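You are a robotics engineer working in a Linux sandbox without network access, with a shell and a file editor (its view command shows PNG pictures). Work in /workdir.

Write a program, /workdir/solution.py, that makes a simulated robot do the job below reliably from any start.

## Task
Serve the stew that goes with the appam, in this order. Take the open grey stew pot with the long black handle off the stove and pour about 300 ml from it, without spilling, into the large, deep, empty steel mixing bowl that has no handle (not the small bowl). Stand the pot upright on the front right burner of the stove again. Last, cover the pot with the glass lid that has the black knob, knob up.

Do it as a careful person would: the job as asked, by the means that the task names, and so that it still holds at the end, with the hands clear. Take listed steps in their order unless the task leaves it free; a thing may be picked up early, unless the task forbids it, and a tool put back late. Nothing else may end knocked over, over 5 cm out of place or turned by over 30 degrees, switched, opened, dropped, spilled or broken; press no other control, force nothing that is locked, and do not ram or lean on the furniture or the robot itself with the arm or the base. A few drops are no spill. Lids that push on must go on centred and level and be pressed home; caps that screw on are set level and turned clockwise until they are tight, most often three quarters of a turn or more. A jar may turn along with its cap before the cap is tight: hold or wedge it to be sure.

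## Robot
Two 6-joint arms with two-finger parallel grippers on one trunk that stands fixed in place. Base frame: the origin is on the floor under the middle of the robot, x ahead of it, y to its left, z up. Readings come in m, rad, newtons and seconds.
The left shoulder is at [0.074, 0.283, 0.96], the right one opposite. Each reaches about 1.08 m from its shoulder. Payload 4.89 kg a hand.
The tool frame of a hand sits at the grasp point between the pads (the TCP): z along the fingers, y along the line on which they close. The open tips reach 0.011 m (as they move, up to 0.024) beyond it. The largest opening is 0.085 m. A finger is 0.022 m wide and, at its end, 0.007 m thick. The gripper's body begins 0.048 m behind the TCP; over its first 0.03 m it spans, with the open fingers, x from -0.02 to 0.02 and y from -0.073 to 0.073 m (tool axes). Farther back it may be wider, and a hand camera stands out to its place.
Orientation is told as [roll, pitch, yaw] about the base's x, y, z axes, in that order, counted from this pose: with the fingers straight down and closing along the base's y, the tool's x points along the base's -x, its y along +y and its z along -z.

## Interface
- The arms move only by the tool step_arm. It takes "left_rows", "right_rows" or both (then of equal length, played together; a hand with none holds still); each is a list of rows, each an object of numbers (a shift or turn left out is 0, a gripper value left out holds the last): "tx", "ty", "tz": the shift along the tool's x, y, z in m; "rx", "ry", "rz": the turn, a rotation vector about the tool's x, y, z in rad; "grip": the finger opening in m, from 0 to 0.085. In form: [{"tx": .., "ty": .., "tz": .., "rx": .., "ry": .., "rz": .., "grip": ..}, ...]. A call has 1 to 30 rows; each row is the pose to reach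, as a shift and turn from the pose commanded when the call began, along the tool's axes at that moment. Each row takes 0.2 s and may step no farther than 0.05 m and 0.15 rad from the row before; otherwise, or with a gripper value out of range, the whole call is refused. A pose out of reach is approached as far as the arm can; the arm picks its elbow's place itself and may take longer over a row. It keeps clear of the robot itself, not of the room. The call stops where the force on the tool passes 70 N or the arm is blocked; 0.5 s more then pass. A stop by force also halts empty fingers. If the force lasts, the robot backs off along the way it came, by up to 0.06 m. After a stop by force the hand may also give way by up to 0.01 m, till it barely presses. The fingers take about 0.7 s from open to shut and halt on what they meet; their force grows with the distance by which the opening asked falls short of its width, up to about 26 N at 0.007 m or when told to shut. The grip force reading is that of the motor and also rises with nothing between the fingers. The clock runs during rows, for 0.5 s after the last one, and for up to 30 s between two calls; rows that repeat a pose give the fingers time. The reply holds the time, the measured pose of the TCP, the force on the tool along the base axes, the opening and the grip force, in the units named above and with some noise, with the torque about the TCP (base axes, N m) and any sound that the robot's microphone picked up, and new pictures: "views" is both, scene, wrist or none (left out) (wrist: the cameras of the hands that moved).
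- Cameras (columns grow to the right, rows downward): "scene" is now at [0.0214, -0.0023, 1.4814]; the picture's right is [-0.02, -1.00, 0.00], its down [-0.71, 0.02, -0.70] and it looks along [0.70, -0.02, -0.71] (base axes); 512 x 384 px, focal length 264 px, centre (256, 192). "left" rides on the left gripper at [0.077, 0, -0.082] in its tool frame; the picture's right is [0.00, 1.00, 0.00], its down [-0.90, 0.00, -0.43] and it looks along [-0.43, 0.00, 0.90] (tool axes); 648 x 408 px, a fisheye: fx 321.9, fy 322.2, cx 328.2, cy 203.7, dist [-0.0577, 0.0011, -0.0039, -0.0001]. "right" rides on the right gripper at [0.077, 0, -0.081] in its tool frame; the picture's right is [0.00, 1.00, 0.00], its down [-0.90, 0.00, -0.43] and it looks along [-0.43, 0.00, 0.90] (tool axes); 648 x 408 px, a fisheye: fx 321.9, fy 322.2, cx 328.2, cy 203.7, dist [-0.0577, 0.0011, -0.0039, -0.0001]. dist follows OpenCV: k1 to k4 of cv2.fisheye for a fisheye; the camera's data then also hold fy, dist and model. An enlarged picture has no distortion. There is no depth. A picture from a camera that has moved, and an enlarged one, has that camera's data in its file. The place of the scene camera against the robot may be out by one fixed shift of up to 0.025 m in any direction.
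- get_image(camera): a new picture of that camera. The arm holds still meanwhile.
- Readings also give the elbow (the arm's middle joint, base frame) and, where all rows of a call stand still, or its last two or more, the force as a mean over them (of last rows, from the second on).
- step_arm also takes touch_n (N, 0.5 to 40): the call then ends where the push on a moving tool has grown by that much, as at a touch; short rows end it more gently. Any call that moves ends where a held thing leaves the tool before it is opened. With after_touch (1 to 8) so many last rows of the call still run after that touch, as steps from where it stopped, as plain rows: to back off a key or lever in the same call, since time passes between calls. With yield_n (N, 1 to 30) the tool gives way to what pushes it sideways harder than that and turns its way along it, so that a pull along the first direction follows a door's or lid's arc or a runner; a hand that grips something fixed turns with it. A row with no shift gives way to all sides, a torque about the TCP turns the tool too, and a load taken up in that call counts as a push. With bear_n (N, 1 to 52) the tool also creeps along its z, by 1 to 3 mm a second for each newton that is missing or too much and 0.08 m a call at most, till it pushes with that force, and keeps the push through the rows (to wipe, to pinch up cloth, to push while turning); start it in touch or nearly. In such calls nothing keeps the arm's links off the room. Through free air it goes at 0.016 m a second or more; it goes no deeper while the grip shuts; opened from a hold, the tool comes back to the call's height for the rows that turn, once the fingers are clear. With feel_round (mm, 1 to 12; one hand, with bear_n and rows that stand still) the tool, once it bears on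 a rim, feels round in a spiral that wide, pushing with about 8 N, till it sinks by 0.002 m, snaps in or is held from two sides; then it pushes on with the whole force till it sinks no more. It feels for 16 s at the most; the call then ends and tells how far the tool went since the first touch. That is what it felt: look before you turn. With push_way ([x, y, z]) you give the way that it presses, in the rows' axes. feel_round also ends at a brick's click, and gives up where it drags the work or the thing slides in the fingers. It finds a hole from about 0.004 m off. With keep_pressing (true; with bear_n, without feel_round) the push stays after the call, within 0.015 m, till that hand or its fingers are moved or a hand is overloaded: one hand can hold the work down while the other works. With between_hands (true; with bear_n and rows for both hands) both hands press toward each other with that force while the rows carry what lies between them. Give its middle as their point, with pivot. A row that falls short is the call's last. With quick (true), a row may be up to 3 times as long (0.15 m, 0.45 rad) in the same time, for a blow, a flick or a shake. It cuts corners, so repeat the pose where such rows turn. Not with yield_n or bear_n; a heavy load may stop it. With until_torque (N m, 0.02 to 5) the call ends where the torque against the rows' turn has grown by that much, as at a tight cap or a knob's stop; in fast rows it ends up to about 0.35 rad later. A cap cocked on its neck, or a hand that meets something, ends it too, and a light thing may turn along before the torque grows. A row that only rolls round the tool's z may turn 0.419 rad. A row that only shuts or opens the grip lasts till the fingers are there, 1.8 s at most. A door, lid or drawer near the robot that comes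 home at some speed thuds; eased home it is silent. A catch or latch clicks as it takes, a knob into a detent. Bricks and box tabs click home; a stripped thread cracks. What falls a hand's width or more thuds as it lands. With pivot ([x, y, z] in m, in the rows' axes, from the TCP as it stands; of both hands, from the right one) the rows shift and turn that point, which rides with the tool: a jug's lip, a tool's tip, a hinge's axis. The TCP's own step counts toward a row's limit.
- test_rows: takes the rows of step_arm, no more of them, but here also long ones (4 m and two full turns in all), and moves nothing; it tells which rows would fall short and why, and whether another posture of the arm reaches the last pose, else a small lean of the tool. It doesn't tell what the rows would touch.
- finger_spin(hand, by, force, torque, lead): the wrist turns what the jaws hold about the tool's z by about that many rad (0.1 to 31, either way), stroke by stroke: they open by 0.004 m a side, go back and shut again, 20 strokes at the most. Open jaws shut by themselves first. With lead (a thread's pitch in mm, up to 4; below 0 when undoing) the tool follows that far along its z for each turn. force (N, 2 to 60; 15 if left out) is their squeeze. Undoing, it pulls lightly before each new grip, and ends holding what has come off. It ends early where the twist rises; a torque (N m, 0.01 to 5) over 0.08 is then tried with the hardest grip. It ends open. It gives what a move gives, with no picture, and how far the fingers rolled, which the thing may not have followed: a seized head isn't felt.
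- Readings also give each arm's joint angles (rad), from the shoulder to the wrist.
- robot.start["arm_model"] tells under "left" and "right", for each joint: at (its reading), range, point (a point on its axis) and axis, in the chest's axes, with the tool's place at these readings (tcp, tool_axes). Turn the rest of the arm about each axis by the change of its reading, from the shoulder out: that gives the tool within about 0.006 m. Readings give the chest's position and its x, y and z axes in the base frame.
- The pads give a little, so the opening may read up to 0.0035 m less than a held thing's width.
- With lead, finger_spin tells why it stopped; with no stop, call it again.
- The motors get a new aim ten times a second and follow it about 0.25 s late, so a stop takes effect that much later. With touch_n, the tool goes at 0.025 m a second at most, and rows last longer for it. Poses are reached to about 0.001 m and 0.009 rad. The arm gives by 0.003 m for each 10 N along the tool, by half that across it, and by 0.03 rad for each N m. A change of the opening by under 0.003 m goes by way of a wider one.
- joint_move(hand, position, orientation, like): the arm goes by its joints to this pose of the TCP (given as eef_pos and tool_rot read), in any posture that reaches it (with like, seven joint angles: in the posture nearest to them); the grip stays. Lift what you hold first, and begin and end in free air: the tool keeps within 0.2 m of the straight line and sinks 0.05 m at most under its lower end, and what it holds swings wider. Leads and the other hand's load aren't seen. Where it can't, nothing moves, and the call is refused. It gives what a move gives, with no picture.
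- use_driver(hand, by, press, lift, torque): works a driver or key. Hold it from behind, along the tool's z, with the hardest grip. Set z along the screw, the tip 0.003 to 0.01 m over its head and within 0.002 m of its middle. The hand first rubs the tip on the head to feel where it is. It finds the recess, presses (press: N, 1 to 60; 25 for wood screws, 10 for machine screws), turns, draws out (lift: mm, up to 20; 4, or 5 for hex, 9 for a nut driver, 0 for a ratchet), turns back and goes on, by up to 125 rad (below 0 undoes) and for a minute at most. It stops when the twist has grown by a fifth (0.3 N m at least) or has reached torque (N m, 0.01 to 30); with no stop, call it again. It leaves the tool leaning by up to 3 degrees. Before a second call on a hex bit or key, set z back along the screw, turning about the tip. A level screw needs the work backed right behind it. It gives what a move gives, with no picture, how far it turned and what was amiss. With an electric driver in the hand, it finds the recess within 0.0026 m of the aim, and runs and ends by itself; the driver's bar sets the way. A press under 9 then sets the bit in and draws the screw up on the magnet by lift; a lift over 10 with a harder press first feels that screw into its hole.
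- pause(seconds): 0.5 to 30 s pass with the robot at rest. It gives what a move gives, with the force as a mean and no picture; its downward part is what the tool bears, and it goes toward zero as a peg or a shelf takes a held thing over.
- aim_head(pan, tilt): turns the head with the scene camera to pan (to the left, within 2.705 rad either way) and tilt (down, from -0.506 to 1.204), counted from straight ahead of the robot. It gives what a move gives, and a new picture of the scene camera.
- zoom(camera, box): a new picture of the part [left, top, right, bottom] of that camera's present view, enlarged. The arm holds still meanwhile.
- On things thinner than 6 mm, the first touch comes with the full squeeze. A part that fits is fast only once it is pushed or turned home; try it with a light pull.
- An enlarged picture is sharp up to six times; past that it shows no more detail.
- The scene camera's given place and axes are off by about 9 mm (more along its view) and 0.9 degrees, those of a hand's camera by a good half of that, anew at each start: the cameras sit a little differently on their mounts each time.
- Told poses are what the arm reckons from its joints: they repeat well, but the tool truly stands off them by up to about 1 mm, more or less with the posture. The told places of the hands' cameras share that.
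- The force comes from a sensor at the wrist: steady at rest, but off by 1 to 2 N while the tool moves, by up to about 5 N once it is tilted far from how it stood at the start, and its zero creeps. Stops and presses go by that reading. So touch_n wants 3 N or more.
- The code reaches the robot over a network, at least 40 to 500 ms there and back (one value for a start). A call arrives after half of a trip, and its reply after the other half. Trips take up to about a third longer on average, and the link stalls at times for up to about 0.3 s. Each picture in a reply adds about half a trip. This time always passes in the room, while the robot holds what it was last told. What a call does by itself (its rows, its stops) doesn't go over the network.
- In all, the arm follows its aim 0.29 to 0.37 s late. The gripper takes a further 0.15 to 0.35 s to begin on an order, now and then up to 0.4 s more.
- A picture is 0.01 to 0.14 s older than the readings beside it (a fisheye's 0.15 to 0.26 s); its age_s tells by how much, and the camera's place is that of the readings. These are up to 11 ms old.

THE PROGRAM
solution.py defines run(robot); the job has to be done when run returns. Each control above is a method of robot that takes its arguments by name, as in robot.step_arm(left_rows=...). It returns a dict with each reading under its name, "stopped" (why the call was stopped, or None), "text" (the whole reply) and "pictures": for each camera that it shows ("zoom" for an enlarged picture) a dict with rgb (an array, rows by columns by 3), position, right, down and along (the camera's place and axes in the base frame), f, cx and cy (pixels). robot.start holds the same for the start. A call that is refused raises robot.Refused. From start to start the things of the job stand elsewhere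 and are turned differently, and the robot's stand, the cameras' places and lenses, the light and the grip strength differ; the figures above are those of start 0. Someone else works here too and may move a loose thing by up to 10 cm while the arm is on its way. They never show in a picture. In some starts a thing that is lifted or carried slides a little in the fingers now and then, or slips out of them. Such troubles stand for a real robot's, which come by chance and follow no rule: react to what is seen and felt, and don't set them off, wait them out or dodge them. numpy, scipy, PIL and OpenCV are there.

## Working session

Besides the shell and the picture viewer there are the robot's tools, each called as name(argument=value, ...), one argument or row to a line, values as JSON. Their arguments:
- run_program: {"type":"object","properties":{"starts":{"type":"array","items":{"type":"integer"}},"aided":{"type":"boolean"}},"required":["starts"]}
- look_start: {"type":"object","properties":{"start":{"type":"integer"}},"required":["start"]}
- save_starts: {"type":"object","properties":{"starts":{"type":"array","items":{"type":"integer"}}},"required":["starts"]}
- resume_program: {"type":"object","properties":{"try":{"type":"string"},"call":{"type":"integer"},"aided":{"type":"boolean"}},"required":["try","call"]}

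Start 0 reads:
clock: 0.0
left_eef_pos: [0.4552, 0.3266, 1.2533]
left_tool_rot: [0.0, 0.0, 0.0]
left_contact_force: [0.0, 0.0, 0.0]
left_moment: [0.0, 0.0, 0.0]
left_opening: 0.0853
left_finger_force: 0.1
left_joint angles: [-0.105, -0.213, 0.0, 1.473, 1.26, 1.571, -0.103]
left_elbow: [-0.0288, 0.4039, 1.3749]
right_eef_pos: [0.3865, -0.0365, 1.2157]
right_tool_rot: [0.0, 0.0, 0.0]
right_contact_force: [0.0, 0.0, 0.0]
right_moment: [0.0, 0.0, 0.0]
right_opening: 0.0853
right_finger_force: 0.0
right_joint angles: [0.597, 0.002, 0.0, 1.382, 1.384, 1.571, 0.597]
right_elbow: [0.0559, -0.414, 1.3851]
chest position: [0.0002, 0.0, 0.9601]
chest axes: [[1.0, -0.0002, 0.0], [0.0002, 1.0, 0.0], [0.0, 0.0, 1.0]]
head pan, tilt: [-0.021, 0.794]
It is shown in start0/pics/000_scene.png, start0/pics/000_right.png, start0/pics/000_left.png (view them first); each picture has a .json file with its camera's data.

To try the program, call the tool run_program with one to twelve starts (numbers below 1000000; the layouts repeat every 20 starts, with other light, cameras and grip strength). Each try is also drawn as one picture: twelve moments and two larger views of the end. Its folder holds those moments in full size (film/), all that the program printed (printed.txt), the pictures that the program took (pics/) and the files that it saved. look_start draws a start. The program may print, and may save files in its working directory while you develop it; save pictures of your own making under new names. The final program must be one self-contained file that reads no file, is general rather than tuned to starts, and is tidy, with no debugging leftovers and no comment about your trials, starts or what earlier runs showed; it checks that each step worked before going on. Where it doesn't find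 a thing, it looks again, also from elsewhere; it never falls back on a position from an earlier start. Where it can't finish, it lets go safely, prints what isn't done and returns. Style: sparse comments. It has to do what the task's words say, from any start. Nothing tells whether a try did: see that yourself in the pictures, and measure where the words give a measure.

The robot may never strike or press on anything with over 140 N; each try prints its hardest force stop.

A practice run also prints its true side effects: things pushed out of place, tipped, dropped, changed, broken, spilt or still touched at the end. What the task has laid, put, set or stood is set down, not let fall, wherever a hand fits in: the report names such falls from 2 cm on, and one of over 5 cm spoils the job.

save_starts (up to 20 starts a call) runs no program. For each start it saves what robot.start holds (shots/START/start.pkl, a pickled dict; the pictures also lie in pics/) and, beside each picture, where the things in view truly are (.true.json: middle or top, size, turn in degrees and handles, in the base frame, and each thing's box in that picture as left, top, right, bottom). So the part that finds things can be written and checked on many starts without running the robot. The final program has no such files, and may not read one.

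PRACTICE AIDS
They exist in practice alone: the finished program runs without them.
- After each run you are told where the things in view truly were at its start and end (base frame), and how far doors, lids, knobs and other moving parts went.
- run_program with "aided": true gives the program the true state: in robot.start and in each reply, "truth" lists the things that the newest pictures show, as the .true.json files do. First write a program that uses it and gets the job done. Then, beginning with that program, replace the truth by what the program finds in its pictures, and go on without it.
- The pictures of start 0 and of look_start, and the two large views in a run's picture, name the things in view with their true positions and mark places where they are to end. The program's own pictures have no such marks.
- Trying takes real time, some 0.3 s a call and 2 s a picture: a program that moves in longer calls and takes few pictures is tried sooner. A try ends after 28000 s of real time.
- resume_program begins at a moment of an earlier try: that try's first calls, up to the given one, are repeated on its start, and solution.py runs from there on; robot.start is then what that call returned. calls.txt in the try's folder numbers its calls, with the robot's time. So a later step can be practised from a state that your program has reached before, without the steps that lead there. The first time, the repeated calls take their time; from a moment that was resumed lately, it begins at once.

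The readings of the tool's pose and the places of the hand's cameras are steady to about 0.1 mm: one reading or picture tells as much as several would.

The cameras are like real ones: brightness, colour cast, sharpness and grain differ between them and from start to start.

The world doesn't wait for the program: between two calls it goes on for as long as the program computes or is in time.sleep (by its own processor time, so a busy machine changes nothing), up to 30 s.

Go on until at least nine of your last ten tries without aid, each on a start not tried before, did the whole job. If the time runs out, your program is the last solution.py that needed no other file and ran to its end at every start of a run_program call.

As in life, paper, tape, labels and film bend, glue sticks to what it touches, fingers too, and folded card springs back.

```bash
cd /workdir; ls -laR . | head -50; cat start0/pics/*.json; nproc; free -g; python3 -c "import cv2, scipy, numpy, sys; print(cv2.__version__, scipy.__version__, numpy.__version__, sys.version)"; pip list 2>/dev/null
```

```text
.:
total 16
drwxr-xr-x  4 agent agent 4096 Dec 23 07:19 .
drwxr-xr-x 22 root  root  4096 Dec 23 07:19 ..
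drwxr-xr-x  2 agent agent 4096 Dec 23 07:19 pics
drwxr-xr-x  3 agent agent 4096 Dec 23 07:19 start0

./pics:
total 8
drwxr-xr-x 2 agent agent 4096 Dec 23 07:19 .
drwxr-xr-x 4 agent agent 4096 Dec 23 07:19 ..

./start0:
total 12
drwxr-xr-x 3 agent agent 4096 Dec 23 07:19 .
drwxr-xr-x 4 agent agent 4096 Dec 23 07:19 ..
drwxr-xr-x 2 agent agent 4096 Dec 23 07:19 pics

./start0/pics:
total 1040
drwxr-xr-x 2 agent agent   4096 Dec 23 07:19 .
drwxr-xr-x 3 agent agent   4096 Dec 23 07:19 ..
-rw-r--r-- 1 agent agent    272 Jan  1  1970 000_left.json
-rw-r--r-- 1 agent agent 368926 Jan  1  1970 000_left.png
-rw-r--r-- 1 agent agent    275 Jan  1  1970 000_right.json
-rw-r--r-- 1 agent agent 353764 Jan  1  1970 000_right.png
-rw-r--r-- 1 agent agent    200 Jan  1  1970 000_scene.json
-rw-r--r-- 1 agent agent 314968 Jan  1  1970 000_scene.png
{"position": [0.379, 0.3257, 1.3353], "right": [-0.0017, 1.0, 0.0006], "down": [0.9031, 0.0012, 0.4293], "along": [0.4293, 0.0012, -0.9031], "f": 321.9, "cx": 328.2, "cy": 203.7, "fy": 322.2, "dist": [-0.0577, 0.0011, -0.0039, -0.0001], "model": "fisheye", "age_s": 0.219}{"position": [0.3097, -0.0369, 1.2961], "right": [-0.0017, 1.0, -0.0001], "down": [0.9031, 0.0016, 0.4294], "along": [0.4294, 0.0006, -0.9031], "f": 321.9, "cx": 328.2, "cy": 203.7, "fy": 322.2, "dist": [-0.0577, 0.0011, -0.0039, -0.0001], "model": "fisheye", "age_s": 0.211}{"position": [0.0214, -0.0023, 1.4814], "right": [-0.0217, -0.9998, 0.0], "down": [-0.7128, 0.0154, -0.7012], "along": [0.7011, -0.0152, -0.7129], "f": 264.1, "cx": 256.0, "cy": 192.0, "age_s": 0.077}2
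               total        used        free      shared  buff/cache   available
Mem:               3           0           3           0           0           3
Swap:              0           0           0
4.12.0 1.16.1 2.3.5 3.13.15 (main, Aug  5 2026, 12:25:43) [GCC 15.3.0]
```

View /workdir/start0/pics/000_scene.png

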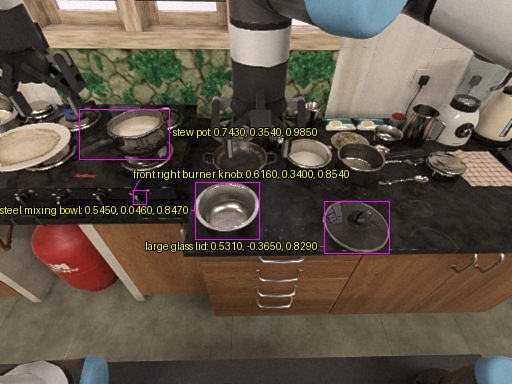

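View /workdir/start0/pics/000_right.png

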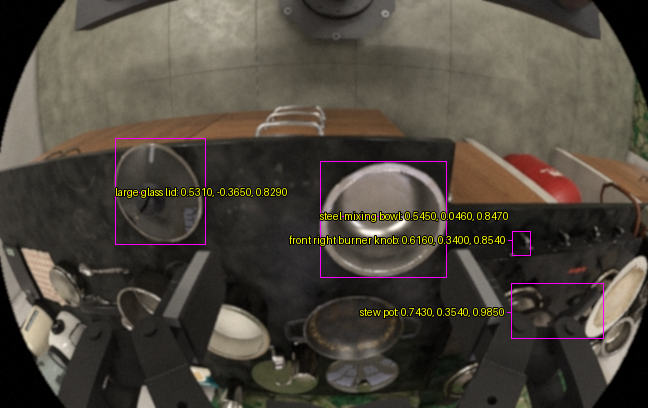

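View /workdir/start0/pics/000_left.png

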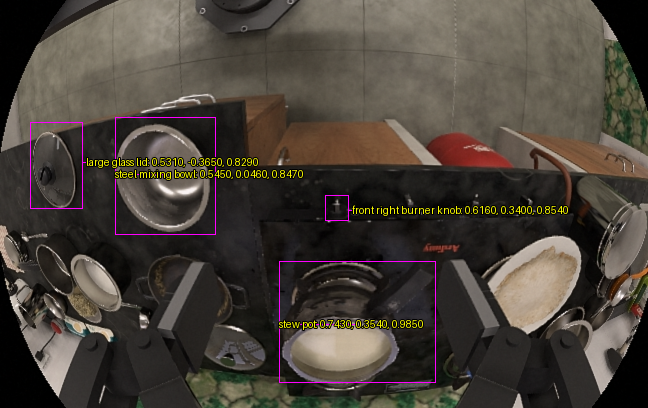

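save_starts(
  starts=[0,1,2,3,4,5,6,7,8,9,10,11,12,13,14,15,16,17,18,19],
)

```text
shots/0: start.pkl, pics/000_scene.true.json, pics/000_right.true.json, pics/000_left.true.json
shots/1: start.pkl, pics/000_scene.true.json, pics/000_right.true.json, pics/000_left.true.json
shots/2: start.pkl, pics/000_scene.true.json, pics/000_right.true.json, pics/000_left.true.json
shots/3: start.pkl, pics/000_scene.true.json, pics/000_right.true.json, pics/000_left.true.json
shots/4: start.pkl, pics/000_scene.true.json, pics/000_right.true.json, pics/000_left.true.json
shots/5: start.pkl, pics/000_scene.true.json, pics/000_right.true.json, pics/000_left.true.json
shots/6: start.pkl, pics/000_scene.true.json, pics/000_right.true.json, pics/000_left.true.json
shots/7: start.pkl, pics/000_scene.true.json, pics/000_right.true.json, pics/000_left.true.json
shots/8: start.pkl, pics/000_scene.true.json, pics/000_right.true.json, pics/000_left.true.json
shots/9: start.pkl, pics/000_scene.true.json, pics/000_right.true.json, pics/000_left.true.json
shots/10: start.pkl, pics/000_scene.true.json, pics/000_right.true.json, pics/000_left.true.json
shots/11: start.pkl, pics/000_scene.true.json, pics/000_right.true.json, pics/000_left.true.json
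shots/12: start.pkl, pics/000_scene.true.json, pics/000_right.true.json, pics/000_left.true.json
shots/13: start.pkl, pics/000_scene.true.json, pics/000_right.true.json, pics/000_left.true.json
shots/14: start.pkl, pics/000_scene.true.json, pics/000_right.true.json, pics/000_left.true.json
shots/15: start.pkl, pics/000_scene.true.json, pics/000_right.true.json, pics/000_left.true.json
shots/16: start.pkl, pics/000_scene.true.json, pics/000_right.true.json, pics/000_left.true.json
shots/17: start.pkl, pics/000_scene.true.json, pics/000_right.true.json, pics/000_left.true.json
shots/18: start.pkl, pics/000_scene.true.json, pics/000_right.true.json, pics/000_left.true.json
shots/19: start.pkl, pics/000_scene.true.json, pics/000_right.true.json, pics/000_left.true.json
```

```bash
cd /workdir; ls shots/0 shots/0/pics; cat shots/0/pics/*.true.json; python3 -c "
import pickle
d=pickle.load(open('shots/0/start.pkl','rb'))
for k,v in d.items():
    if k=='pictures':
        for c,p in v.items(): print(c,{a:(b if a!='rgb' else b.shape) for a,b in p.items()})
    else: print(k,repr(v))
"
```

```text
shots/0:
pics
start.pkl

shots/0/pics:
000_left.json
000_left.png
000_left.true.json
000_right.json
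000_right.png
000_right.true.json
000_scene.json
000_scene.png
000_scene.true.json
{"time_s": 0.0, "things": [{"name": "stew pot", "centre": [0.743, 0.354, 0.985], "size": [0.208, 0.254, 0.092], "yaw": -90.0, "tilt": 2, "foot_top_z": [0.936, 1.034], "box": [279, 261, 435, 382]}, {"name": "steel mixing bowl", "centre": [0.545, 0.046, 0.847], "size": [0.192, 0.187, 0.093], "yaw": 88.0, "tilt": 0, "foot_top_z": [0.8, 0.893], "box": [115, 117, 215, 234]}, {"name": "large glass lid", "centre": [0.531, -0.365, 0.829], "size": [0.206, 0.206, 0.057], "yaw": -78.0, "tilt": 0, "foot_top_z": [0.8, 0.857], "box": [30, 122, 82, 208]}, {"name": "front right burner knob", "centre": [0.616, 0.34, 0.854], "handles": [[0.607, 0.34, 0.854]], "moves": "turns", "axis": [-1.0, 0.0, 0.0], "pivot": [0.628, 0.34, 0.854], "now": 0.0, "shut_open": [0.0, 150.0], "box": [325, 195, 348, 220]}]}{"time_s": 0.0, "things": [{"name": "stew pot", "centre": [0.743, 0.354, 0.985], "size": [0.208, 0.254, 0.092], "yaw": -90.0, "tilt": 2, "foot_top_z": [0.936, 1.034], "box": [511, 283, 603, 338]}, {"name": "steel mixing bowl", "centre": [0.545, 0.046, 0.847], "size": [0.192, 0.187, 0.093], "yaw": 88.0, "tilt": 0, "foot_top_z": [0.8, 0.893], "box": [320, 161, 446, 277]}, {"name": "large glass lid", "centre": [0.531, -0.365, 0.829], "size": [0.206, 0.206, 0.057], "yaw": -78.0, "tilt": 0, "foot_top_z": [0.8, 0.857], "box": [115, 138, 205, 244]}, {"name": "front right burner knob", "centre": [0.616, 0.34, 0.854], "handles": [[0.607, 0.34, 0.854]], "moves": "turns", "axis": [-1.0, 0.0, 0.0], "pivot": [0.628, 0.34, 0.854], "now": 0.0, "shut_open": [0.0, 150.0], "box": [512, 231, 530, 255]}]}{"time_s": 0.0, "things": [{"name": "stew pot", "centre": [0.743, 0.354, 0.985], "size": [0.208, 0.254, 0.092], "yaw": -90.0, "tilt":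 2, "foot_top_z": [0.936, 1.034], "box": [79, 109, 169, 159]}, {"name": "steel mixing bowl", "centre": [0.545, 0.046, 0.847], "size": [0.192, 0.187, 0.093], "yaw": 88.0, "tilt": 0, "foot_top_z": [0.8, 0.893], "box": [195, 182, 259, 239]}, {"name": "large glass lid", "centre": [0.531, -0.365, 0.829], "size": [0.206, 0.206, 0.057], "yaw": -78.0, "tilt": 0, "foot_top_z": [0.8, 0.857], "box": [324, 201, 389, 253]}, {"name": "front right burner knob", "centre": [0.616, 0.34, 0.854], "handles": [[0.607, 0.34, 0.854]], "moves": "turns", "axis": [-1.0, 0.0, 0.0], "pivot": [0.628, 0.34, 0.854], "now": 0.0, "shut_open": [0.0, 150.0], "box": [133, 190, 146, 204]}]}stopped None
text 'clock: 0.0\nleft_eef_pos: [0.4552, 0.3266, 1.2533]\nleft_tool_rot: [0.0, 0.0, 0.0]\nleft_contact_force: [0.0, 0.0, 0.0]\nleft_moment: [0.0, 0.0, 0.0]\nleft_opening: 0.0853\nleft_finger_force: 0.1\nleft_joint angles: [-0.105, -0.213, 0.0, 1.473, 1.26, 1.571, -0.103]\nleft_elbow: [-0.0288, 0.4039, 1.3749]\nright_eef_pos: [0.3865, -0.0365, 1.2157]\nright_tool_rot: [0.0, 0.0, 0.0]\nright_contact_force: [0.0, 0.0, 0.0]\nright_moment: [0.0, 0.0, 0.0]\nright_opening: 0.0853\nright_finger_force: 0.0\nright_joint angles: [0.597, 0.002, 0.0, 1.382, 1.384, 1.571, 0.597]\nright_elbow: [0.0559, -0.414, 1.3851]\nchest position: [0.0002, 0.0, 0.9601]\nchest axes: [[1.0, -0.0002, 0.0], [0.0002, 1.0, 0.0], [0.0, 0.0, 1.0]]\nhead pan, tilt: [-0.021, 0.794]'
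clock 0.0
left_eef_pos [0.4552, 0.3266, 1.2533]
left_tool_rot [0.0, 0.0, 0.0]
left_contact_force [0.0, 0.0, 0.0]
left_moment [0.0, 0.0, 0.0]
left_opening 0.0853
left_finger_force 0.1
left_joint angles [-0.105, -0.213, 0.0, 1.473, 1.26, 1.571, -0.103]
left_elbow [-0.0288, 0.4039, 1.3749]
right_eef_pos [0.3865, -0.0365, 1.2157]
right_tool_rot [0.0, 0.0, 0.0]
right_contact_force [0.0, 0.0, 0.0]
right_moment [0.0, 0.0, 0.0]
right_opening 0.0853
right_finger_force 0.0
right_joint angles [0.597, 0.002, 0.0, 1.382, 1.384, 1.571, 0.597]
right_elbow [0.0559, -0.414, 1.3851]
chest position [0.0002, 0.0, 0.9601]
chest axes [[1.0, -0.0002, 0.0], [0.0002, 1.0, 0.0], [0.0, 0.0, 1.0]]
head pan, tilt [-0.021, 0.794]
scene {'position': array([ 0.0214, -0.0023,  1.4814]), 'right': array([-0.0217, -0.9998,  0.    ]), 'down': array([-0.7128,  0.0154, -0.7012]), 'along': array([ 0.7011, -0.0152, -0.7129]), 'f': 264.1, 'cx': 256.0, 'cy': 192.0, 'age_s': 0.077, 'rgb': (384, 512, 3)}
right {'position': array([ 0.3097, -0.0369,  1.2961]), 'right': array([-1.7e-03,  1.0e+00, -1.0e-04]), 'down': array([0.9031, 0.0016, 0.4294]), 'along': array([ 4.294e-01,  6.000e-04, -9.031e-01]), 'f': 321.9, 'cx': 328.2, 'cy': 203.7, 'fy': 322.2, 'dist': array([-0.0577,  0.0011, -0.0039, -0.0001]), 'model': 'fisheye', 'age_s': 0.211, 'rgb': (408, 648, 3)}
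left {'position': array([0.379 , 0.3257, 1.3353]), 'right': array([-1.7e-03,  1.0e+00,  6.0e-04]), 'down': array([0.9031, 0.0012, 0.4293]), 'along': array([ 0.4293,  0.0012, -0.9031]), 'f': 321.9, 'cx': 328.2, 'cy': 203.7, 'fy': 322.2, 'dist': array([-0.0577,  0.0011, -0.0039, -0.0001]), 'model': 'fisheye', 'age_s': 0.219, 'rgb': (408, 648, 3)}
arm_model {'left': {'at': [-0.1042, -0.21345, 0.0, 1.47288, 1.25995, 1.5708, -0.10385], 'range': [[-2.96706, 2.96706], [-1.65806, 1.95477], [0.0, 0.0], [0.03491, 2.86234], [-1.15192, 4.76475], [-2.96706, 2.96706], [-3.05433, 3.05433]], 'point': [[0.06, 0.42, 0.0], [0.0744, 0.2827, 0.0], [0.0744, 0.2827, 0.0], [-0.0288, 0.4037, 0.4154], [0.3424, 0.4425, 0.5354], [0.3556, 0.3162, 0.5354], [0.4551, 0.3266, 0.4354]], 'axis': [[0.0, 0.0, -1.0], [-0.104, 0.9946, 0.0], [0.0, 0.0, 0.0], [-0.104, 0.9946, 0.0], [0.104, -0.9946, 0.0], [0.9946, 0.104, 0.0004], [-0.0004, -0.0001, 1.0]], 'slides': [False, False, False, False, False, False, False], 'tcp': [0.4551, 0.3266, 0.2934], 'tool_axes': [[-1.0, -0.0004, -0.0004], [-0.0004, 1.0, 0.0001], [0.0004, 0.0001, -1.0]]}, 'right': {'at': [0.5969, 0.00122, 0.0, 1.383, 1.38422, 1.57167, 0.59655], 'range': [[-2.96706, 2.96706], [-1.65806, 1.95477], [0.0, 0.0], [0.03491, 2.86234], [-1.15192, 4.76475], [-2.96706, 2.96706], [-3.05433, 3.05433]], 'point': [[0.06, -0.42, 0.0], [-0.0176, -0.3059, 0.0], [-0.0176, -0.3059, 0.0], [0.0565, -0.4139, 0.425], [0.3751, -0.1974, 0.4977], [0.3037, -0.0924, 0.4977], [0.3865, -0.0362, 0.3977]], 'axis': [[0.0, 0.0, 1.0], [-0.5621, 0.8271, 0.0], [0.0, 0.0, 0.0], [-0.5621, 0.8271, 0.0], [0.5621, -0.8271, 0.0], [-0.8271, -0.5621, 0.0001], [0.0004, -0.0007, -1.0]], 'slides': [False, False, False, False, False, False, False], 'tcp': [0.3865, -0.0363, 0.2556], 'tool_axes': [[-1.0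, -0.0004, -0.0004], [-0.0004, 1.0, -0.0007], [0.0004, -0.0007, -1.0]]}}
```

```bash
cd /workdir; python3 -c "
import pickle,json
for s in range(20):
    d=pickle.load(open(f'shots/{s}/start.pkl','rb'))
    T={}
    for c in ['scene','left','right']:
        for t in json.load(open(f'shots/{s}/pics/000_{c}.true.json'))['things']: T[t['name']]=t
    print(s,d['left_eef_pos'],d['right_eef_pos'],d['head pan, tilt'],d['pictures']['scene']['position'],d['pictures']['scene']['f'], d['chest position'])
    for n,t in T.items(): print('    ',n,t['centre'],t.get('size'),t.get('yaw'),t.get('tilt'),t.get('foot_top_z'),t.get('now'))
"
python3 -c "
import pickle,cv2,numpy as np
for g in range(2):
  ims=[pickle.load(open(f'/workdir/shots/{s}/start.pkl','rb'))['pictures']['scene']['rgb'] for s in range(g*12,min(20,g*12+12))]
  while len(ims)%3: ims.append(ims[0]*0)
  M=np.vstack([np.hstack(ims[i:i+3]) for i in range(0,len(ims),3)])
  cv2.imwrite(f'/workdir/pics/m{g}.png',M[:,:,::-1])
"
```

```text
0 [0.4552, 0.3266, 1.2533] [0.3865, -0.0365, 1.2157] [-0.021, 0.794] [ 0.0214 -0.0023  1.4814] 264.1 [0.0002, 0.0, 0.9601]
     stew pot [0.743, 0.354, 0.985] [0.208, 0.254, 0.092] -90.0 2 [0.936, 1.034] None
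     steel mixing bowl [0.545, 0.046, 0.847] [0.192, 0.187, 0.093] 88.0 0 [0.8, 0.893] None
     large glass lid [0.531, -0.365, 0.829] [0.206, 0.206, 0.057] -78.0 0 [0.8, 0.857] None
     front right burner knob [0.616, 0.34, 0.854] None None None None 0.0
1 [0.4978, 0.258, 1.2328] [0.4362, -0.1844, 1.2423] [0.009, 0.817] [1.9700e-02 8.0000e-04 1.4789e+00] 203.5 [-0.0, 0.0001, 0.96]
     stew pot [0.793, 0.305, 0.985] [0.208, 0.254, 0.092] -90.0 2 [0.936, 1.034] None
     steel mixing bowl [0.606, -0.114, 0.847] [0.192, 0.187, 0.093] -113.0 0 [0.8, 0.893] None
     large glass lid [0.592, -0.423, 0.829] [0.206, 0.206, 0.057] -170.0 0 [0.8, 0.857] None
     front right burner knob [0.666, 0.29, 0.854] None None None None 0.0
     back right burner knob [0.666, 0.41, 0.854] None None None None 0.0
2 [0.4242, 0.2132, 1.2496] [0.3799, -0.0796, 1.2762] [-0.129, 0.864] [ 0.0152 -0.013   1.474 ] 253.6 [-0.0001, 0.0, 0.96]
     stew pot [0.743, 0.304, 0.985] [0.208, 0.254, 0.092] -90.0 2 [0.936, 1.034] None
     steel mixing bowl [0.605, 0.025, 0.847] [0.192, 0.187, 0.093] 95.0 0 [0.8, 0.893] None
     large glass lid [0.553, -0.472, 0.829] [0.206, 0.206, 0.057] -67.0 0 [0.8, 0.857] None
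     front right burner knob [0.616, 0.29, 0.854] None None None None 0.0
3 [0.4815, 0.2869, 1.2591] [0.3598, -0.1454, 1.2814] [-0.187, 0.953] [ 0.0067 -0.0175  1.4653] 210.9 [-0.0001, -0.0, 0.9601]
     stew pot [0.693, 0.255, 0.985] [0.208, 0.254, 0.092] -90.0 2 [0.936, 1.034] None
     steel mixing bowl [0.547, -0.04, 0.847] [0.192, 0.187, 0.093] -12.0 0 [0.8, 0.893] None
     large glass lid [0.507, -0.485, 0.829] [0.206, 0.206, 0.057] 158.0 0 [0.8, 0.857] None
     front right burner knob [0.566, 0.24, 0.854] None None None None 0.0
     back right burner knob [0.566, 0.36, 0.854] None None None None 0.0
     pan support [0.742, 0.25, 0.917] [0.218, 0.218, 0.048] -44.0 0 [0.893, 0.94] None
4 [0.5151, 0.2208, 1.2171] [0.4406, -0.1762, 1.2405] [-0.115, 0.791] [ 0.0209 -0.0125  1.4817] 257.5 [-0.0, -0.0001, 0.96]
     stew pot [0.793, 0.255, 0.985] [0.208, 0.254, 0.092] -90.0 2 [0.936, 1.034] None
     steel mixing bowl [0.609, -0.071, 0.847] [0.192, 0.187, 0.093] -122.0 0 [0.8, 0.893] None
     large glass lid [0.638, -0.324, 0.829] [0.206, 0.206, 0.057] -88.0 0 [0.8, 0.857] None
     front right burner knob [0.666, 0.24, 0.854] None None None None 0.0
     back right burner knob [0.666, 0.36, 0.854] None None None None 0.0
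     pan support [0.842, 0.25, 0.917] [0.218, 0.218, 0.048] -44.0 0 [0.893, 0.94] None
5 [0.4694, 0.3059, 1.2636] [0.3714, -0.113, 1.2517] [-0.017, 0.717] [ 0.0267 -0.002   1.4898] 220.6 [-0.0001, -0.0, 0.9601]
     stew pot [0.693, 0.305, 0.985] [0.208, 0.254, 0.092] -90.0 2 [0.936, 1.034] None
     steel mixing bowl [0.494, -0.013, 0.847] [0.192, 0.187, 0.093] -84.0 0 [0.8, 0.893] None
     large glass lid [0.49, -0.304, 0.829] [0.206, 0.206, 0.057] 28.0 0 [0.8, 0.857] None
     front right burner knob [0.566, 0.29, 0.854] None None None None 0.0
     back right burner knob [0.566, 0.41, 0.854] None None None None 0.0
     pan support [0.742, 0.3, 0.917] [0.218, 0.218, 0.048] -44.0 0 [0.893, 0.94] None
     burner head [0.742, 0.3, 0.909] [0.076, 0.076, 0.032] 48.0 0 [0.893, 0.925] None
6 [0.3977, 0.2587, 1.2828] [0.4554, -0.1317, 1.2212] [-0.017, 0.693] [ 0.0283 -0.002   1.4927] 195.5 [0.0001, -0.0, 0.9601]
     stew pot [0.743, 0.354, 0.985] [0.208, 0.254, 0.092] -90.0 2 [0.936, 1.034] None
     steel mixing bowl [0.612, 0.011, 0.847] [0.192, 0.187, 0.093] -3.0 0 [0.8, 0.893] None
     large glass lid [0.532, -0.29, 0.829] [0.206, 0.206, 0.057] 102.0 0 [0.8, 0.857] None
7 [0.5127, 0.2242, 1.2119] [0.3691, -0.1193, 1.2672] [-0.054, 0.843] [ 0.0176 -0.0056  1.4763] 244.2 [0.0, 0.0, 0.9599]
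     stew pot [0.793, 0.254, 0.985] [0.208, 0.254, 0.092] -90.0 2 [0.936, 1.034] None
     steel mixing bowl [0.61, -0.057, 0.847] [0.192, 0.187, 0.093] -42.0 0 [0.8, 0.893] None
     large glass lid [0.631, -0.431, 0.829] [0.206, 0.206, 0.057] 174.0 0 [0.8, 0.857] None
     front right burner knob [0.666, 0.24, 0.854] None None None None 0.0
     back right burner knob [0.666, 0.36, 0.854] None None None None 0.0
     pan support [0.842, 0.25, 0.917] [0.218, 0.218, 0.048] -44.0 0 [0.893, 0.94] None
8 [0.4957, 0.2621, 1.2095] [0.3819, -0.069, 1.2347] [0.11, 0.723] [0.0258 0.0122 1.4893] 235.3 [-0.0001, 0.0, 0.96]
     stew pot [0.793, 0.304, 0.985] [0.208, 0.254, 0.092] -90.0 2 [0.936, 1.034] None
     steel mixing bowl [0.619, -0.044, 0.847] [0.192, 0.187, 0.093] 87.0 0 [0.8, 0.893] None
     large glass lid [0.603, -0.271, 0.829] [0.206, 0.206, 0.057] -95.0 0 [0.8, 0.857] None
     front right burner knob [0.666, 0.29, 0.854] None None None None 0.0
     back right burner knob [0.666, 0.41, 0.854] None None None None 0.0
9 [0.5597, 0.3093, 1.1978] [0.3843, -0.0498, 1.2664] [0.096, 0.703] [0.0272 0.0109 1.4914] 224.9 [-0.0, 0.0001, 0.9599]
     stew pot [0.743, 0.304, 0.985] [0.208, 0.254, 0.092] -90.0 2 [0.936, 1.034] None
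     steel mixing bowl [0.566, 0.016, 0.847] [0.192, 0.187, 0.093] 177.0 0 [0.8, 0.893] None
     large glass lid [0.532, -0.256, 0.829] [0.206, 0.206, 0.057] 87.0 0 [0.8, 0.857] None
     front right burner knob [0.616, 0.29, 0.854] None None None None 0.0
     back right burner knob [0.616, 0.41, 0.854] None None None None 0.0
     pan support [0.792, 0.3, 0.917] [0.218, 0.218, 0.048] -44.0 0 [0.893, 0.94] None
     back left burner knob [0.616, 0.54, 0.854] None None None None 150.0
10 [0.4331, 0.1938, 1.2626] [0.362, -0.1399, 1.2752] [-0.134, 0.796] [ 0.0203 -0.0143  1.4812] 226.0 [-0.0001, -0.0002, 0.9601]
     stew pot [0.743, 0.255, 0.985] [0.208, 0.254, 0.092] -90.0 2 [0.936, 1.034] None
     steel mixing bowl [0.565, -0.088, 0.847] [0.192, 0.187, 0.093] -142.0 0 [0.8, 0.893] None
     large glass lid [0.551, -0.442, 0.829] [0.206, 0.206, 0.057] -78.0 0 [0.8, 0.857] None
     front right burner knob [0.616, 0.24, 0.854] None None None None 0.0
11 [0.5058, 0.2413, 1.2309] [0.3796, -0.0754, 1.2592] [0.003, 0.902] [1.2800e-02 4.0000e-04 1.4703e+00] 196.7 [0.0001, -0.0, 0.96]
     stew pot [0.743, 0.304, 0.985] [0.208, 0.254, 0.092] -90.0 2 [0.936, 1.034] None
     steel mixing bowl [0.529, -0.115, 0.847] [0.192, 0.187, 0.093] 176.0 0 [0.8, 0.893] None
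     large glass lid [0.554, -0.424, 0.829] [0.206, 0.206, 0.057] 164.0 0 [0.8, 0.857] None
     front right burner knob [0.616, 0.29, 0.854] None None None None 0.0
     back right burner knob [0.616, 0.41, 0.854] None None None None 0.0
     pan support [0.792, 0.3, 0.917] [0.218, 0.218, 0.048] -44.0 0 [0.893, 0.94] None
12 [0.5708, 0.3954, 1.2086] [0.3802, -0.0798, 1.2575] [0.026, 0.813] [0.0199 0.0028 1.4793] 223.7 [0.0, -0.0, 0.9601]
     stew pot [0.693, 0.354, 0.985] [0.208, 0.254, 0.092] -90.0 2 [0.936, 1.034] None
     steel mixing bowl [0.509, 0.049, 0.847] [0.192, 0.187, 0.093] 168.0 0 [0.8, 0.893] None
     large glass lid [0.514, -0.362, 0.829] [0.206, 0.206, 0.057] 11.0 0 [0.8, 0.857] None
     pan support [0.742, 0.35, 0.917] [0.218, 0.218, 0.048] -44.0 0 [0.893, 0.94] None
     burner head [0.742, 0.35, 0.909] [0.076, 0.076, 0.032] 48.0 0 [0.893, 0.925] None
     front right burner knob [0.566, 0.34, 0.854] None None None None 0.0
     back right burner knob [0.566, 0.46, 0.854] None None None None 0.0
     back left burner knob [0.566, 0.59, 0.854] None None None None 150.0
     fluted dinner plate [0.708, 0.721, 0.949] [0.266, 0.262, 0.02] -90.0 0 [0.939, 0.959] None
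     appam pancake [0.706, 0.725, 0.948] None None None None None
13 [0.4133, 0.3791, 1.2938] [0.3851, -0.0473, 1.2345] [0.101, 0.792] [0.021  0.0107 1.4815] 217.0 [0.0001, 0.0002, 0.96]
     stew pot [0.693, 0.354, 0.985] [0.208, 0.254, 0.092] -90.0 2 [0.936, 1.034] None
     steel mixing bowl [0.504, 0.027, 0.847] [0.192, 0.187, 0.093] -44.0 0 [0.8, 0.893] None
     large glass lid [0.499, -0.283, 0.829] [0.206, 0.206, 0.057] 14.0 0 [0.8, 0.857] None
14 [0.5049, 0.2426, 1.236] [0.3773, -0.0894, 1.245] [-0.087, 0.696] [ 0.0277 -0.01    1.4923] 251.6 [0.0001, -0.0001, 0.9599]
     stew pot [0.743, 0.254, 0.985] [0.208, 0.254, 0.092] -90.0 2 [0.936, 1.034] None
     steel mixing bowl [0.541, -0.079, 0.847] [0.192, 0.187, 0.093] -175.0 0 [0.8, 0.893] None
     large glass lid [0.572, -0.392, 0.829] [0.206, 0.206, 0.057] -100.0 0 [0.8, 0.857] None
     front right burner knob [0.616, 0.24, 0.854] None None None None 0.0
     back right burner knob [0.616, 0.36, 0.854] None None None None 0.0
     pan support [0.792, 0.25, 0.917] [0.218, 0.218, 0.048] -44.0 0 [0.893, 0.94] None
15 [0.3649, 0.1327, 1.2638] [0.435, -0.1893, 1.2512] [-0.176, 0.593] [ 0.0321 -0.021   1.5044] 196.9 [-0.0, -0.0002, 0.96]
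     stew pot [0.743, 0.254, 0.985] [0.208, 0.254, 0.092] -90.0 2 [0.936, 1.034] None
     steel mixing bowl [0.571, -0.129, 0.847] [0.192, 0.187, 0.093] 87.0 0 [0.8, 0.893] None
     large glass lid [0.547, -0.566, 0.829] [0.206, 0.206, 0.057] -47.0 0 [0.8, 0.857] None
16 [0.4994, 0.2543, 1.2034] [0.3797, -0.0768, 1.2823] [-0.138, 0.646] [ 0.03   -0.0161  1.4981] 206.1 [-0.0001, -0.0001, 0.9598]
     stew pot [0.743, 0.304, 0.985] [0.208, 0.254, 0.092] -90.0 2 [0.936, 1.034] None
     steel mixing bowl [0.563, -0.041, 0.847] [0.192, 0.187, 0.093] 159.0 0 [0.8, 0.893] None
     large glass lid [0.541, -0.33, 0.829] [0.206, 0.206, 0.057] -32.0 0 [0.8, 0.857] None
     front right burner knob [0.616, 0.29, 0.854] None None None None 0.0
     back right burner knob [0.616, 0.41, 0.854] None None None None 0.0
     pan support [0.792, 0.3, 0.917] [0.218, 0.218, 0.048] -44.0 0 [0.893, 0.94] None
17 [0.3881, 0.2723, 1.3035] [0.378, -0.0895, 1.301] [-0.054, 0.766] [ 0.0233 -0.0059  1.4845] 240.2 [0.0, -0.0001, 0.9599]
     stew pot [0.793, 0.354, 0.985] [0.208, 0.254, 0.092] -90.0 2 [0.936, 1.034] None
     steel mixing bowl [0.577, 0.056, 0.847] [0.192, 0.187, 0.093] 159.0 0 [0.8, 0.893] None
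     large glass lid [0.607, -0.475, 0.829] [0.206, 0.206, 0.057] -98.0 0 [0.8, 0.857] None
18 [0.3882, 0.2722, 1.2908] [0.3782, -0.0879, 1.2459] [0.077, 0.681] [0.0287 0.0088 1.494 ] 202.6 [-0.0001, -0.0001, 0.9599]
     stew pot [0.793, 0.304, 0.985] [0.208, 0.254, 0.092] -90.0 2 [0.936, 1.034] None
     steel mixing bowl [0.589, 0.002, 0.847] [0.192, 0.187, 0.093] 168.0 0 [0.8, 0.893] None
     large glass lid [0.591, -0.32, 0.829] [0.206, 0.206, 0.057] -160.0 0 [0.8, 0.857] None
19 [0.3715, 0.2948, 1.2937] [0.3726, -0.1086, 1.2778] [-0.058, 0.906] [ 0.0123 -0.0056  1.4698] 204.7 [0.0, -0.0001, 0.96]
     stew pot [0.743, 0.304, 0.985] [0.208, 0.254, 0.092] -90.0 2 [0.936, 1.034] None
     steel mixing bowl [0.522, -0.017, 0.847] [0.192, 0.187, 0.093] -10.0 0 [0.8, 0.893] None
     large glass lid [0.556, -0.268, 0.829] [0.206, 0.206, 0.057] -175.0 0 [0.8, 0.857] None
```

View /workdir/pics/m0.png

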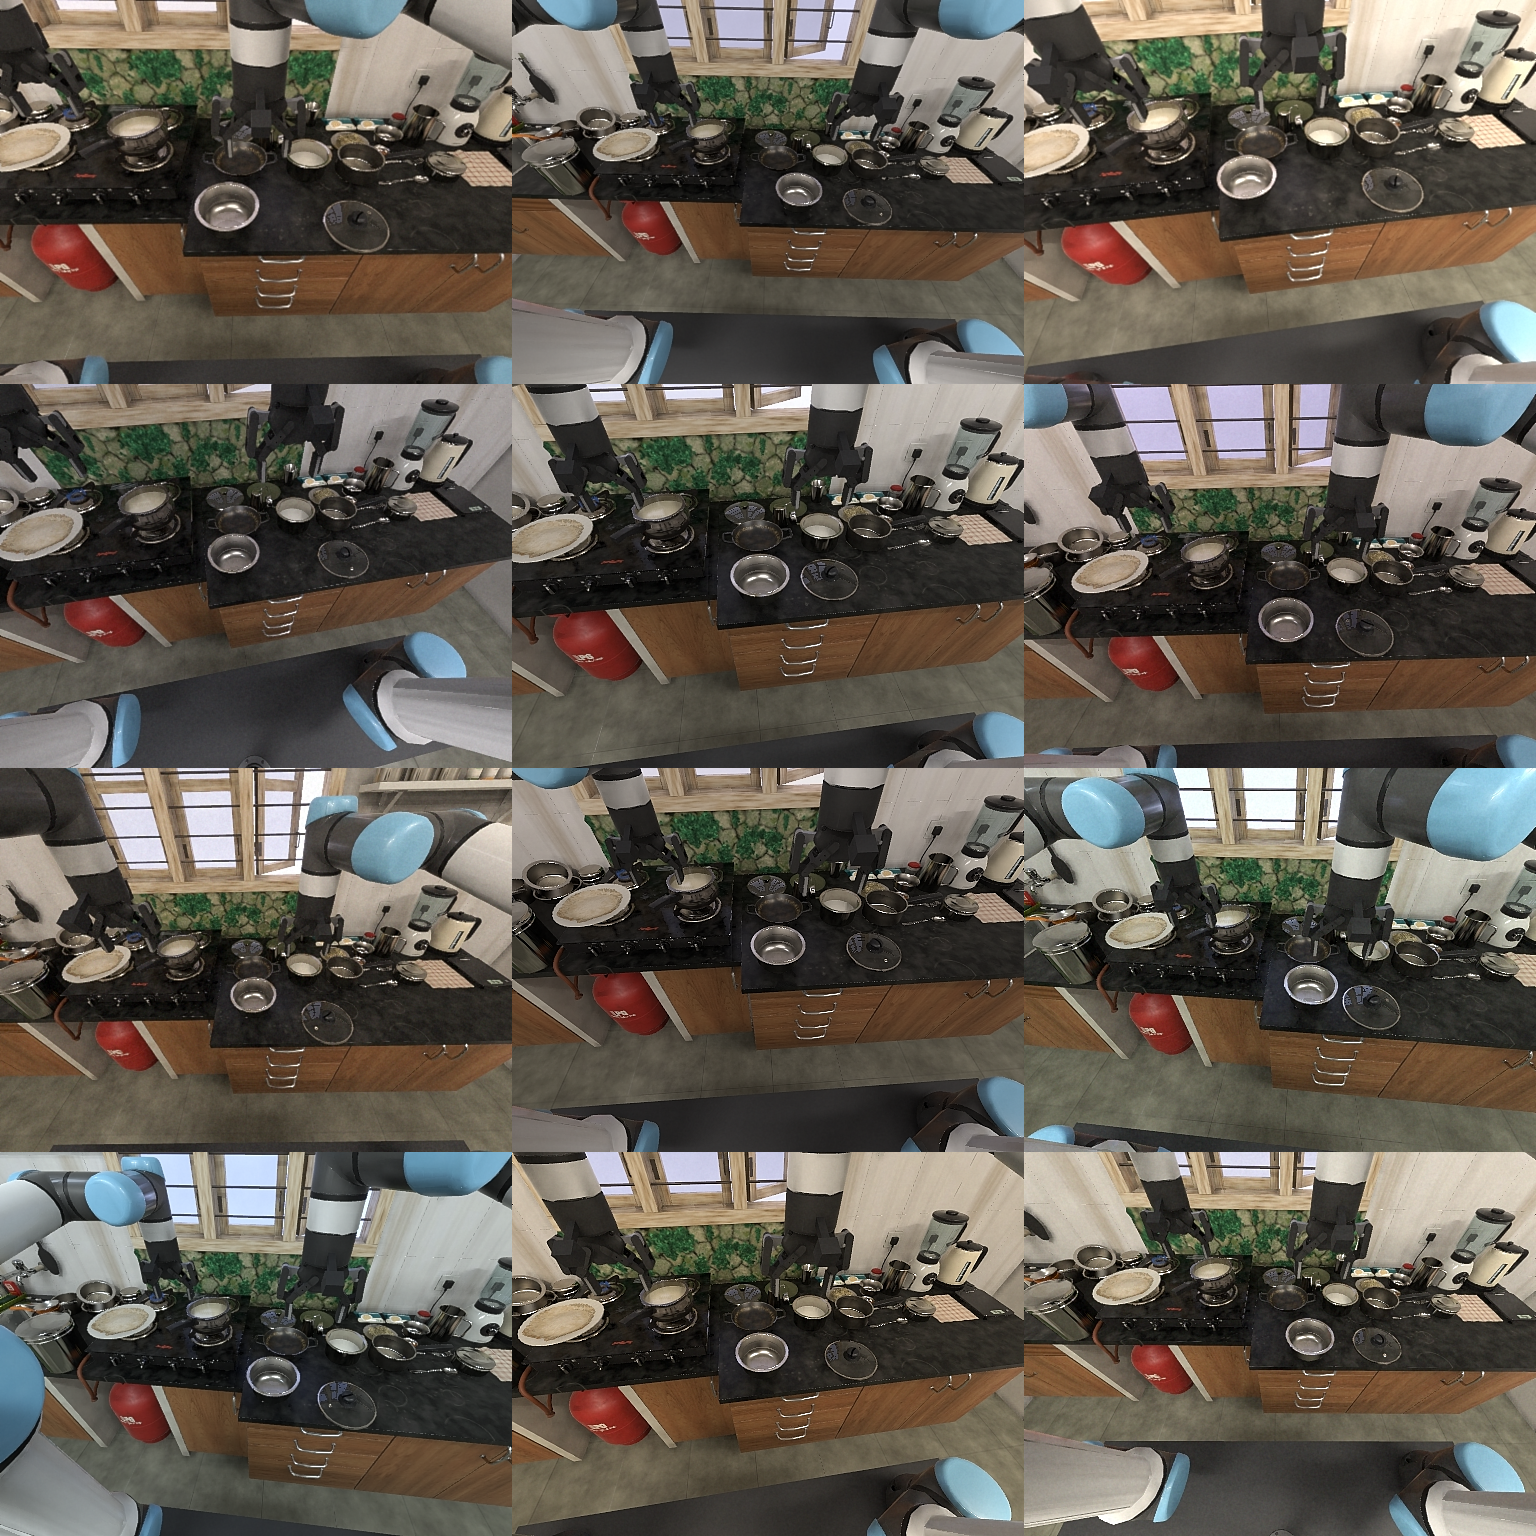

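```bash
mkdir -p /workdir/dev; cd /workdir; cat > dev/base.py <<'EOF'
import numpy as np, cv2, pickle, time
from scipy.spatial.transform import Rotation as Rot

DOWN = np.diag([-1.0, 1.0, -1.0])

def rot(v):
    return Rot.from_rotvec(np.asarray(v, float)).as_matrix()

def from_rpy(rpy):
    return Rot.from_euler('xyz', rpy).as_matrix() @ DOWN

def to_rpy(R):
    return Rot.from_matrix(R @ DOWN).as_euler('xyz')

class Bot:
    def __init__(s, robot):
        s.r = robot
        s.last = robot.start
        s.cmd = {h: s.pose(h) for h in ('left', 'right')}
        s.n = 0
    def pose(s, h):
        return np.array(s.last[h + '_eef_pos'], float), from_rpy(s.last[h + '_tool_rot'])
    def rows(s, h, poses, grip=None):
        p0, R0 = s.cmd[h]
        out = []
        for p, R in poses:
            t = R0.T @ (p - p0); w = Rot.from_matrix(R0.T @ R).as_rotvec()
            row = dict(zip(('tx', 'ty', 'tz', 'rx', 'ry', 'rz'), map(float, (*t, *w))))
            if grip is not None: row['grip'] = float(grip)
            out.append(row)
        return out
    def play(s, h, poses, grip=None, **kw):
        for i in range(0, len(poses), 30):
            part = poses[i:i + 30]
            s.last = s.r.step_arm(**{h + '_rows': s.rows(h, part, grip)}, **kw)
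            if s.last['stopped']:
                print('stopped', s.last['stopped'])
                s.cmd[h] = s.pose(h)
                return False
            s.cmd[h] = part[-1]
        return True
    def line(s, h, p, R=None, v=0.04, w=0.12, smooth=False):
        p0, R0 = s.cmd[h]
        p = np.asarray(p, float)
        R = R0 if R is None else R
        rv = Rot.from_matrix(R @ R0.T).as_rotvec()
        n = max(1, int(np.ceil(max(np.linalg.norm(p - p0) / v, np.linalg.norm(rv) / w) * (1.57 if smooth else 1))))
        u = np.arange(1, n + 1) / n
        if smooth: u = (1 - np.cos(np.pi * u)) / 2
        return [(p0 + (p - p0) * a, rot(rv * a) @ R0) for a in u]
    def move(s, h, p, R=None, v=0.04, w=0.12, grip=None, smooth=False, **kw):
        return s.play(h, s.line(h, p, R, v, w, smooth), grip, **kw)
    def grip(s, h, g, n=1):
        return s.play(h, [s.cmd[h]] * n, g)
    def pic(s, cam, name=None, box=None):
        r = s.r.zoom(camera=cam, box=[int(b) for b in box]) if box is not None else s.r.get_image(camera=cam)
        p = r['pictures']['zoom' if box is not None else cam]
        if name:
            pickle.dump(dict(p, truth=r.get('truth')), open(name + '.pkl', 'wb'))
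            cv2.imwrite(name + '.png', p['rgb'][:, :, ::-1])
        return p

def project(c, P):
    d = np.asarray(P, float) - c['position']
    x, y, z = d @ c['right'], d @ c['down'], d @ c['along']
    if c.get('model') == 'fisheye':
        r = np.hypot(x, y) + 1e-12
        t = np.arctan2(r, z); k = c['dist']
        td = t * (1 + k[0] * t**2 + k[1] * t**4 + k[2] * t**6 + k[3] * t**8)
        return np.stack([c['cx'] + c['f'] * td * x / r, c['cy'] + c['fy'] * td * y / r], -1)
    return np.stack([c['cx'] + c['f'] * x / z, c['cy'] + c.get('fy', c['f']) * y / z], -1)

def ray(c, uv):
    uv = np.asarray(uv, float)
    x = (uv[..., 0] - c['cx']) / c['f']; y = (uv[..., 1] - c['cy']) / c.get('fy', c['f'])
    z = np.ones_like(x)
    if c.get('model') == 'fisheye':
        td = np.hypot(x, y) + 1e-12; t = td.copy(); k = c['dist']
        for _ in range(20):
            t = td / (1 + k[0] * t**2 + k[1] * t**4 + k[2] * t**6 + k[3] * t**8)
        x, y, z = x / td * np.sin(t), y / td * np.sin(t), np.cos(t)
    d = x[..., None] * c['right'] + y[..., None] * c['down'] + z[..., None] * c['along']
    return d / np.linalg.norm(d, axis=-1, keepdims=True)

def on_plane(c, uv, z):
    d = ray(c, uv)
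    return c['position'] + d * ((z - c['position'][2]) / d[..., 2])[..., None]

CAM = np.array([0.077, 0, -0.082])
def cam_pose(eye, target, down):
    """tool pose with the camera at eye looking at target"""
    a = np.asarray(target, float) - eye; a /= np.linalg.norm(a)
    d = np.asarray(down, float); d = d - a * (d @ a); d /= np.linalg.norm(d)
    r = np.cross(d, a)
    Ct = np.array([[0, 1, 0], [-0.903, 0, -0.4295], [-0.4295, 0, 0.903]]).T
    R = np.array([r, d, a]).T @ np.linalg.inv(Ct)
    R = Rot.from_matrix(R).as_matrix()
    return np.asarray(eye) - R @ CAM, R
EOF
cat > dev/e1.py <<'EOF'
def run(robot):
    b = Bot(robot)
    print(robot.start.keys())
    print(robot.start['truth'])
    b.move('right', [0.35, -0.4, 1.25])
    b.move('left', [0.35, 0.55, 1.25])
    r = robot.aim_head(pan=0.25, tilt=0.7)
    print(r['text'])
    c = b.pic('scene', 's0')
    u = project(c, [0.743, 0.37, 0.99])
    b.pic('scene', 's0z', [u[0] - 64, u[1] - 48, u[0] + 64, u[1] + 48])
    pot = np.array([0.76, 0.37, 1.0])
    k = 0
    for eye, down in [([0.62, 0.37, 1.28], [1, 0, 0]), ([0.72, 0.37, 1.3], [1, 0, 0]), ([0.62, 0.5, 1.25], [1, 0, 0]), ([0.62, 0.2, 1.25], [1, 0, 0]), ([0.5, 0.25, 1.12], [1, 0, 1]), ([0.46, 0.5, 1.10], [1, 0, 1])]:
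        p, R = cam_pose(np.array(eye), pot, down)
        b.move('left', p, R)
        print(k, p, to_rpy(R), b.last['text'])
        c = b.pic('left', f'l{k}')
        u = project(c, pot)
        b.pic('left', f'l{k}z', [u[0] - 160, u[1] - 120, u[0] + 160, u[1] + 120])
        k += 1
    b.move('left', [0.35, 0.55, 1.25], DOWN)
    for name, t in (('lid', [0.531, -0.365, 0.83]), ('bowl', [0.545, 0.046, 0.85])):
        t = np.array(t)
        for j, (off, down) in enumerate((([-0.03, 0, 0.3], [1, 0, 0]), ([-0.22, -0.05, 0.16], [1, 0, 1]))):
            p, R = cam_pose(t + off, t, down)
            b.move('right', p, R)
            print(name, j, p, b.last['right_eef_pos'])
            c = b.pic('right', f'{name}{j}')
            b.pic('right', f'{name}{j}z', [328 - 160, 204 - 120, 328 + 160, 204 + 120])
EOF
cat dev/base.py dev/e1.py > solution.py
```

```text
(no output)
```

run_program(
  starts=[0],
  aided=true,
)

```text
start 0: the program ran to its end; ended at 51 s after 36 calls; force stops 0; side effects: none; picture: runs/002_start0/film.png
truly, at the start (base frame, m): stew pot middle [0.743, 0.354, 0.985], turned -90.0 degrees; steel mixing bowl middle [0.545, 0.046, 0.847], turned 88.0 degrees; large glass lid middle [0.531, -0.365, 0.829], turned -78.0 degrees; front right burner knob middle [0.616, 0.34, 0.854], turned to 0.0 degrees (shut 0.0, open 150.0)
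truly, at the end (base frame, m): stew pot middle [0.743, 0.354, 0.985], turned -90.0 degrees; steel mixing bowl middle [0.545, 0.046, 0.847], turned 88.0 degrees; large glass lid middle [0.531, -0.365, 0.829], turned -78.0 degrees; front right burner knob middle [0.616, 0.34, 0.854], turned to 0.0 degrees (shut 0.0, open 150.0); appam pan middle [0.828, 0.015, 0.826], turned -90.0 degrees; top drawer middle [0.708, -0.13, 0.681], slid to 0.0 (shut 0.0, open 0.475)
truly, parts that move: front right burner knob turns from 0 (shut) to 150 (open) degrees: 0 at the start, 0 to 0 on the way, 0 at the end; back right burner knob turns from 0 (shut) to 150 (open) degrees: 0 at the start, 0 to 0 on the way, 0 at the end; back left burner knob turns from 0 (shut) to 150 (open) degrees: 150 at the start, 150 to 150 on the way, 150 at the end; front left burner knob turns from 0 (shut) to 150 (open) degrees: 0 at the start, 0 to 0 on the way, 0 at the end; top drawer slides from 0 (shut) to 475 (open) mm: 0 at the start, 0 to 0 on the way, 0 at the end
t: [0.0, 0.0, 0.0]
right_contact_force: [1.0, -0.9, -0.2]
right_moment: [0.13, 0.16, 0.0]
right_opening: 0.0853
right_finger_force: 0.1
right_joint angles: [-0.41, -0.492, 0.0, 1.649, 1.157, 1.571, -0.41]
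right_elbow: [-0.122, -0.3339, 1.3341]
left joints allow a turn about the tool's z of: [3.316, -2.618]
chest position: [0.0002, 0.0001, 0.9601]
chest axes: [[1.0, -0.0001, 0.0], [0.0001, 1.0, -0.0001], [0.0, 0.0001, 1.0]]
head pan, tilt: [0.251, 0.7]
4 [0.60563949 0.28694139 1.10865843] [ 0.3783834  -0.67528651  0.06230283] clock: 25.1
left_eef_pos: [0.5985, 0.2871, 1.099]
left_tool_rot: [0.377, -0.735, 0.063]
left_contact_force: [1.0, -0.5, -0.1]
left_moment: [0.02, 0.15, 0.1]
left_opening: 0.0853
left_finger_force: 0.0
left_joint angles: [0.234, 0.012, 0.0, 2.026, 2.655, 2.135, 0.258]
left_elbow: [0.063, 0.4121, 1.3849]
right_eef_pos: [0.35, -0.3994, 1.2501]
right_tool_rot: [0.0, 0.0, 0.0]
right_contact_force: [0.7, -0.4, 0.2]
right_moment: [0.06, 0.1, 0.01]
right_opening: 0.0853
right_finger_force: 0.0
right_joint angles: [-0.408, -0.492, 0.0, 1.649, 1.157, 1.571, -0.408]
right_elbow: [-0.1219, -0.3339, 1.3351]
left joints allow a turn about the tool's z of: [3.316, -2.793]
chest position: [0.0001, 0.0, 0.9601]
chest axes: [[1.0, 0.0001, 0.0], [-0.0001, 1.0, 0.0], [0.0, 0.0, 1.0]]
head pan, tilt: [0.251, 0.7]
5 [0.56696592 0.46519658 1.09987847] [-0.42367358 -0.76943949 -0.01019434] clock: 28.9
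left_eef_pos: [0.56, 0.4654, 1.0875]
left_tool_rot: [-0.428, -0.829, -0.01]
left_contact_force: [-3.4, 0.2, 0.2]
left_moment: [0.03, -0.24, 0.17]
left_opening: 0.0853
left_finger_force: 0.0
left_joint angles: [-0.782, -0.258, 0.0, 2.257, 2.278, 0.695, -0.85]
left_elbow: [-0.0119, 0.3381, 1.371]
right_eef_pos: [0.35, -0.3996, 1.2501]
right_tool_rot: [0.0, 0.0, 0.0]
right_contact_force: [0.8, -0.5, -0.2]
right_moment: [0.06, 0.12, 0.0]
right_opening: 0.0853
right_finger_force: 0.1
right_joint angles: [-0.408, -0.492, 0.0, 1.649, 1.157, 1.571, -0.408]
right_elbow: [-0.1222, -0.3339, 1.3339]
left joints allow a turn about the tool's z of: [2.094, -3.84]
chest position: [0.0002, -0.0001, 0.9601]
chest axes: [[1.0, 0.0001, 0.0], [-0.0001, 1.0, 0.0001], [0.0, -0.0001, 1.0]]
head pan, tilt: [0.251, 0.7]
lid 0 [ 0.54580301 -0.365       1.02682205] [0.5458, -0.3651, 1.027]
lid 1 [ 0.41652514 -0.39659754  0.95566643] [0.417, -0.3964, 0.956]
bowl 0 [0.55980301 0.046      1.04682205] [0.5602, 0.0453, 1.0465]
bowl 1 [0.43052514 0.01440246 0.97566643] [0.4309, 0.0147, 0.9759]
```

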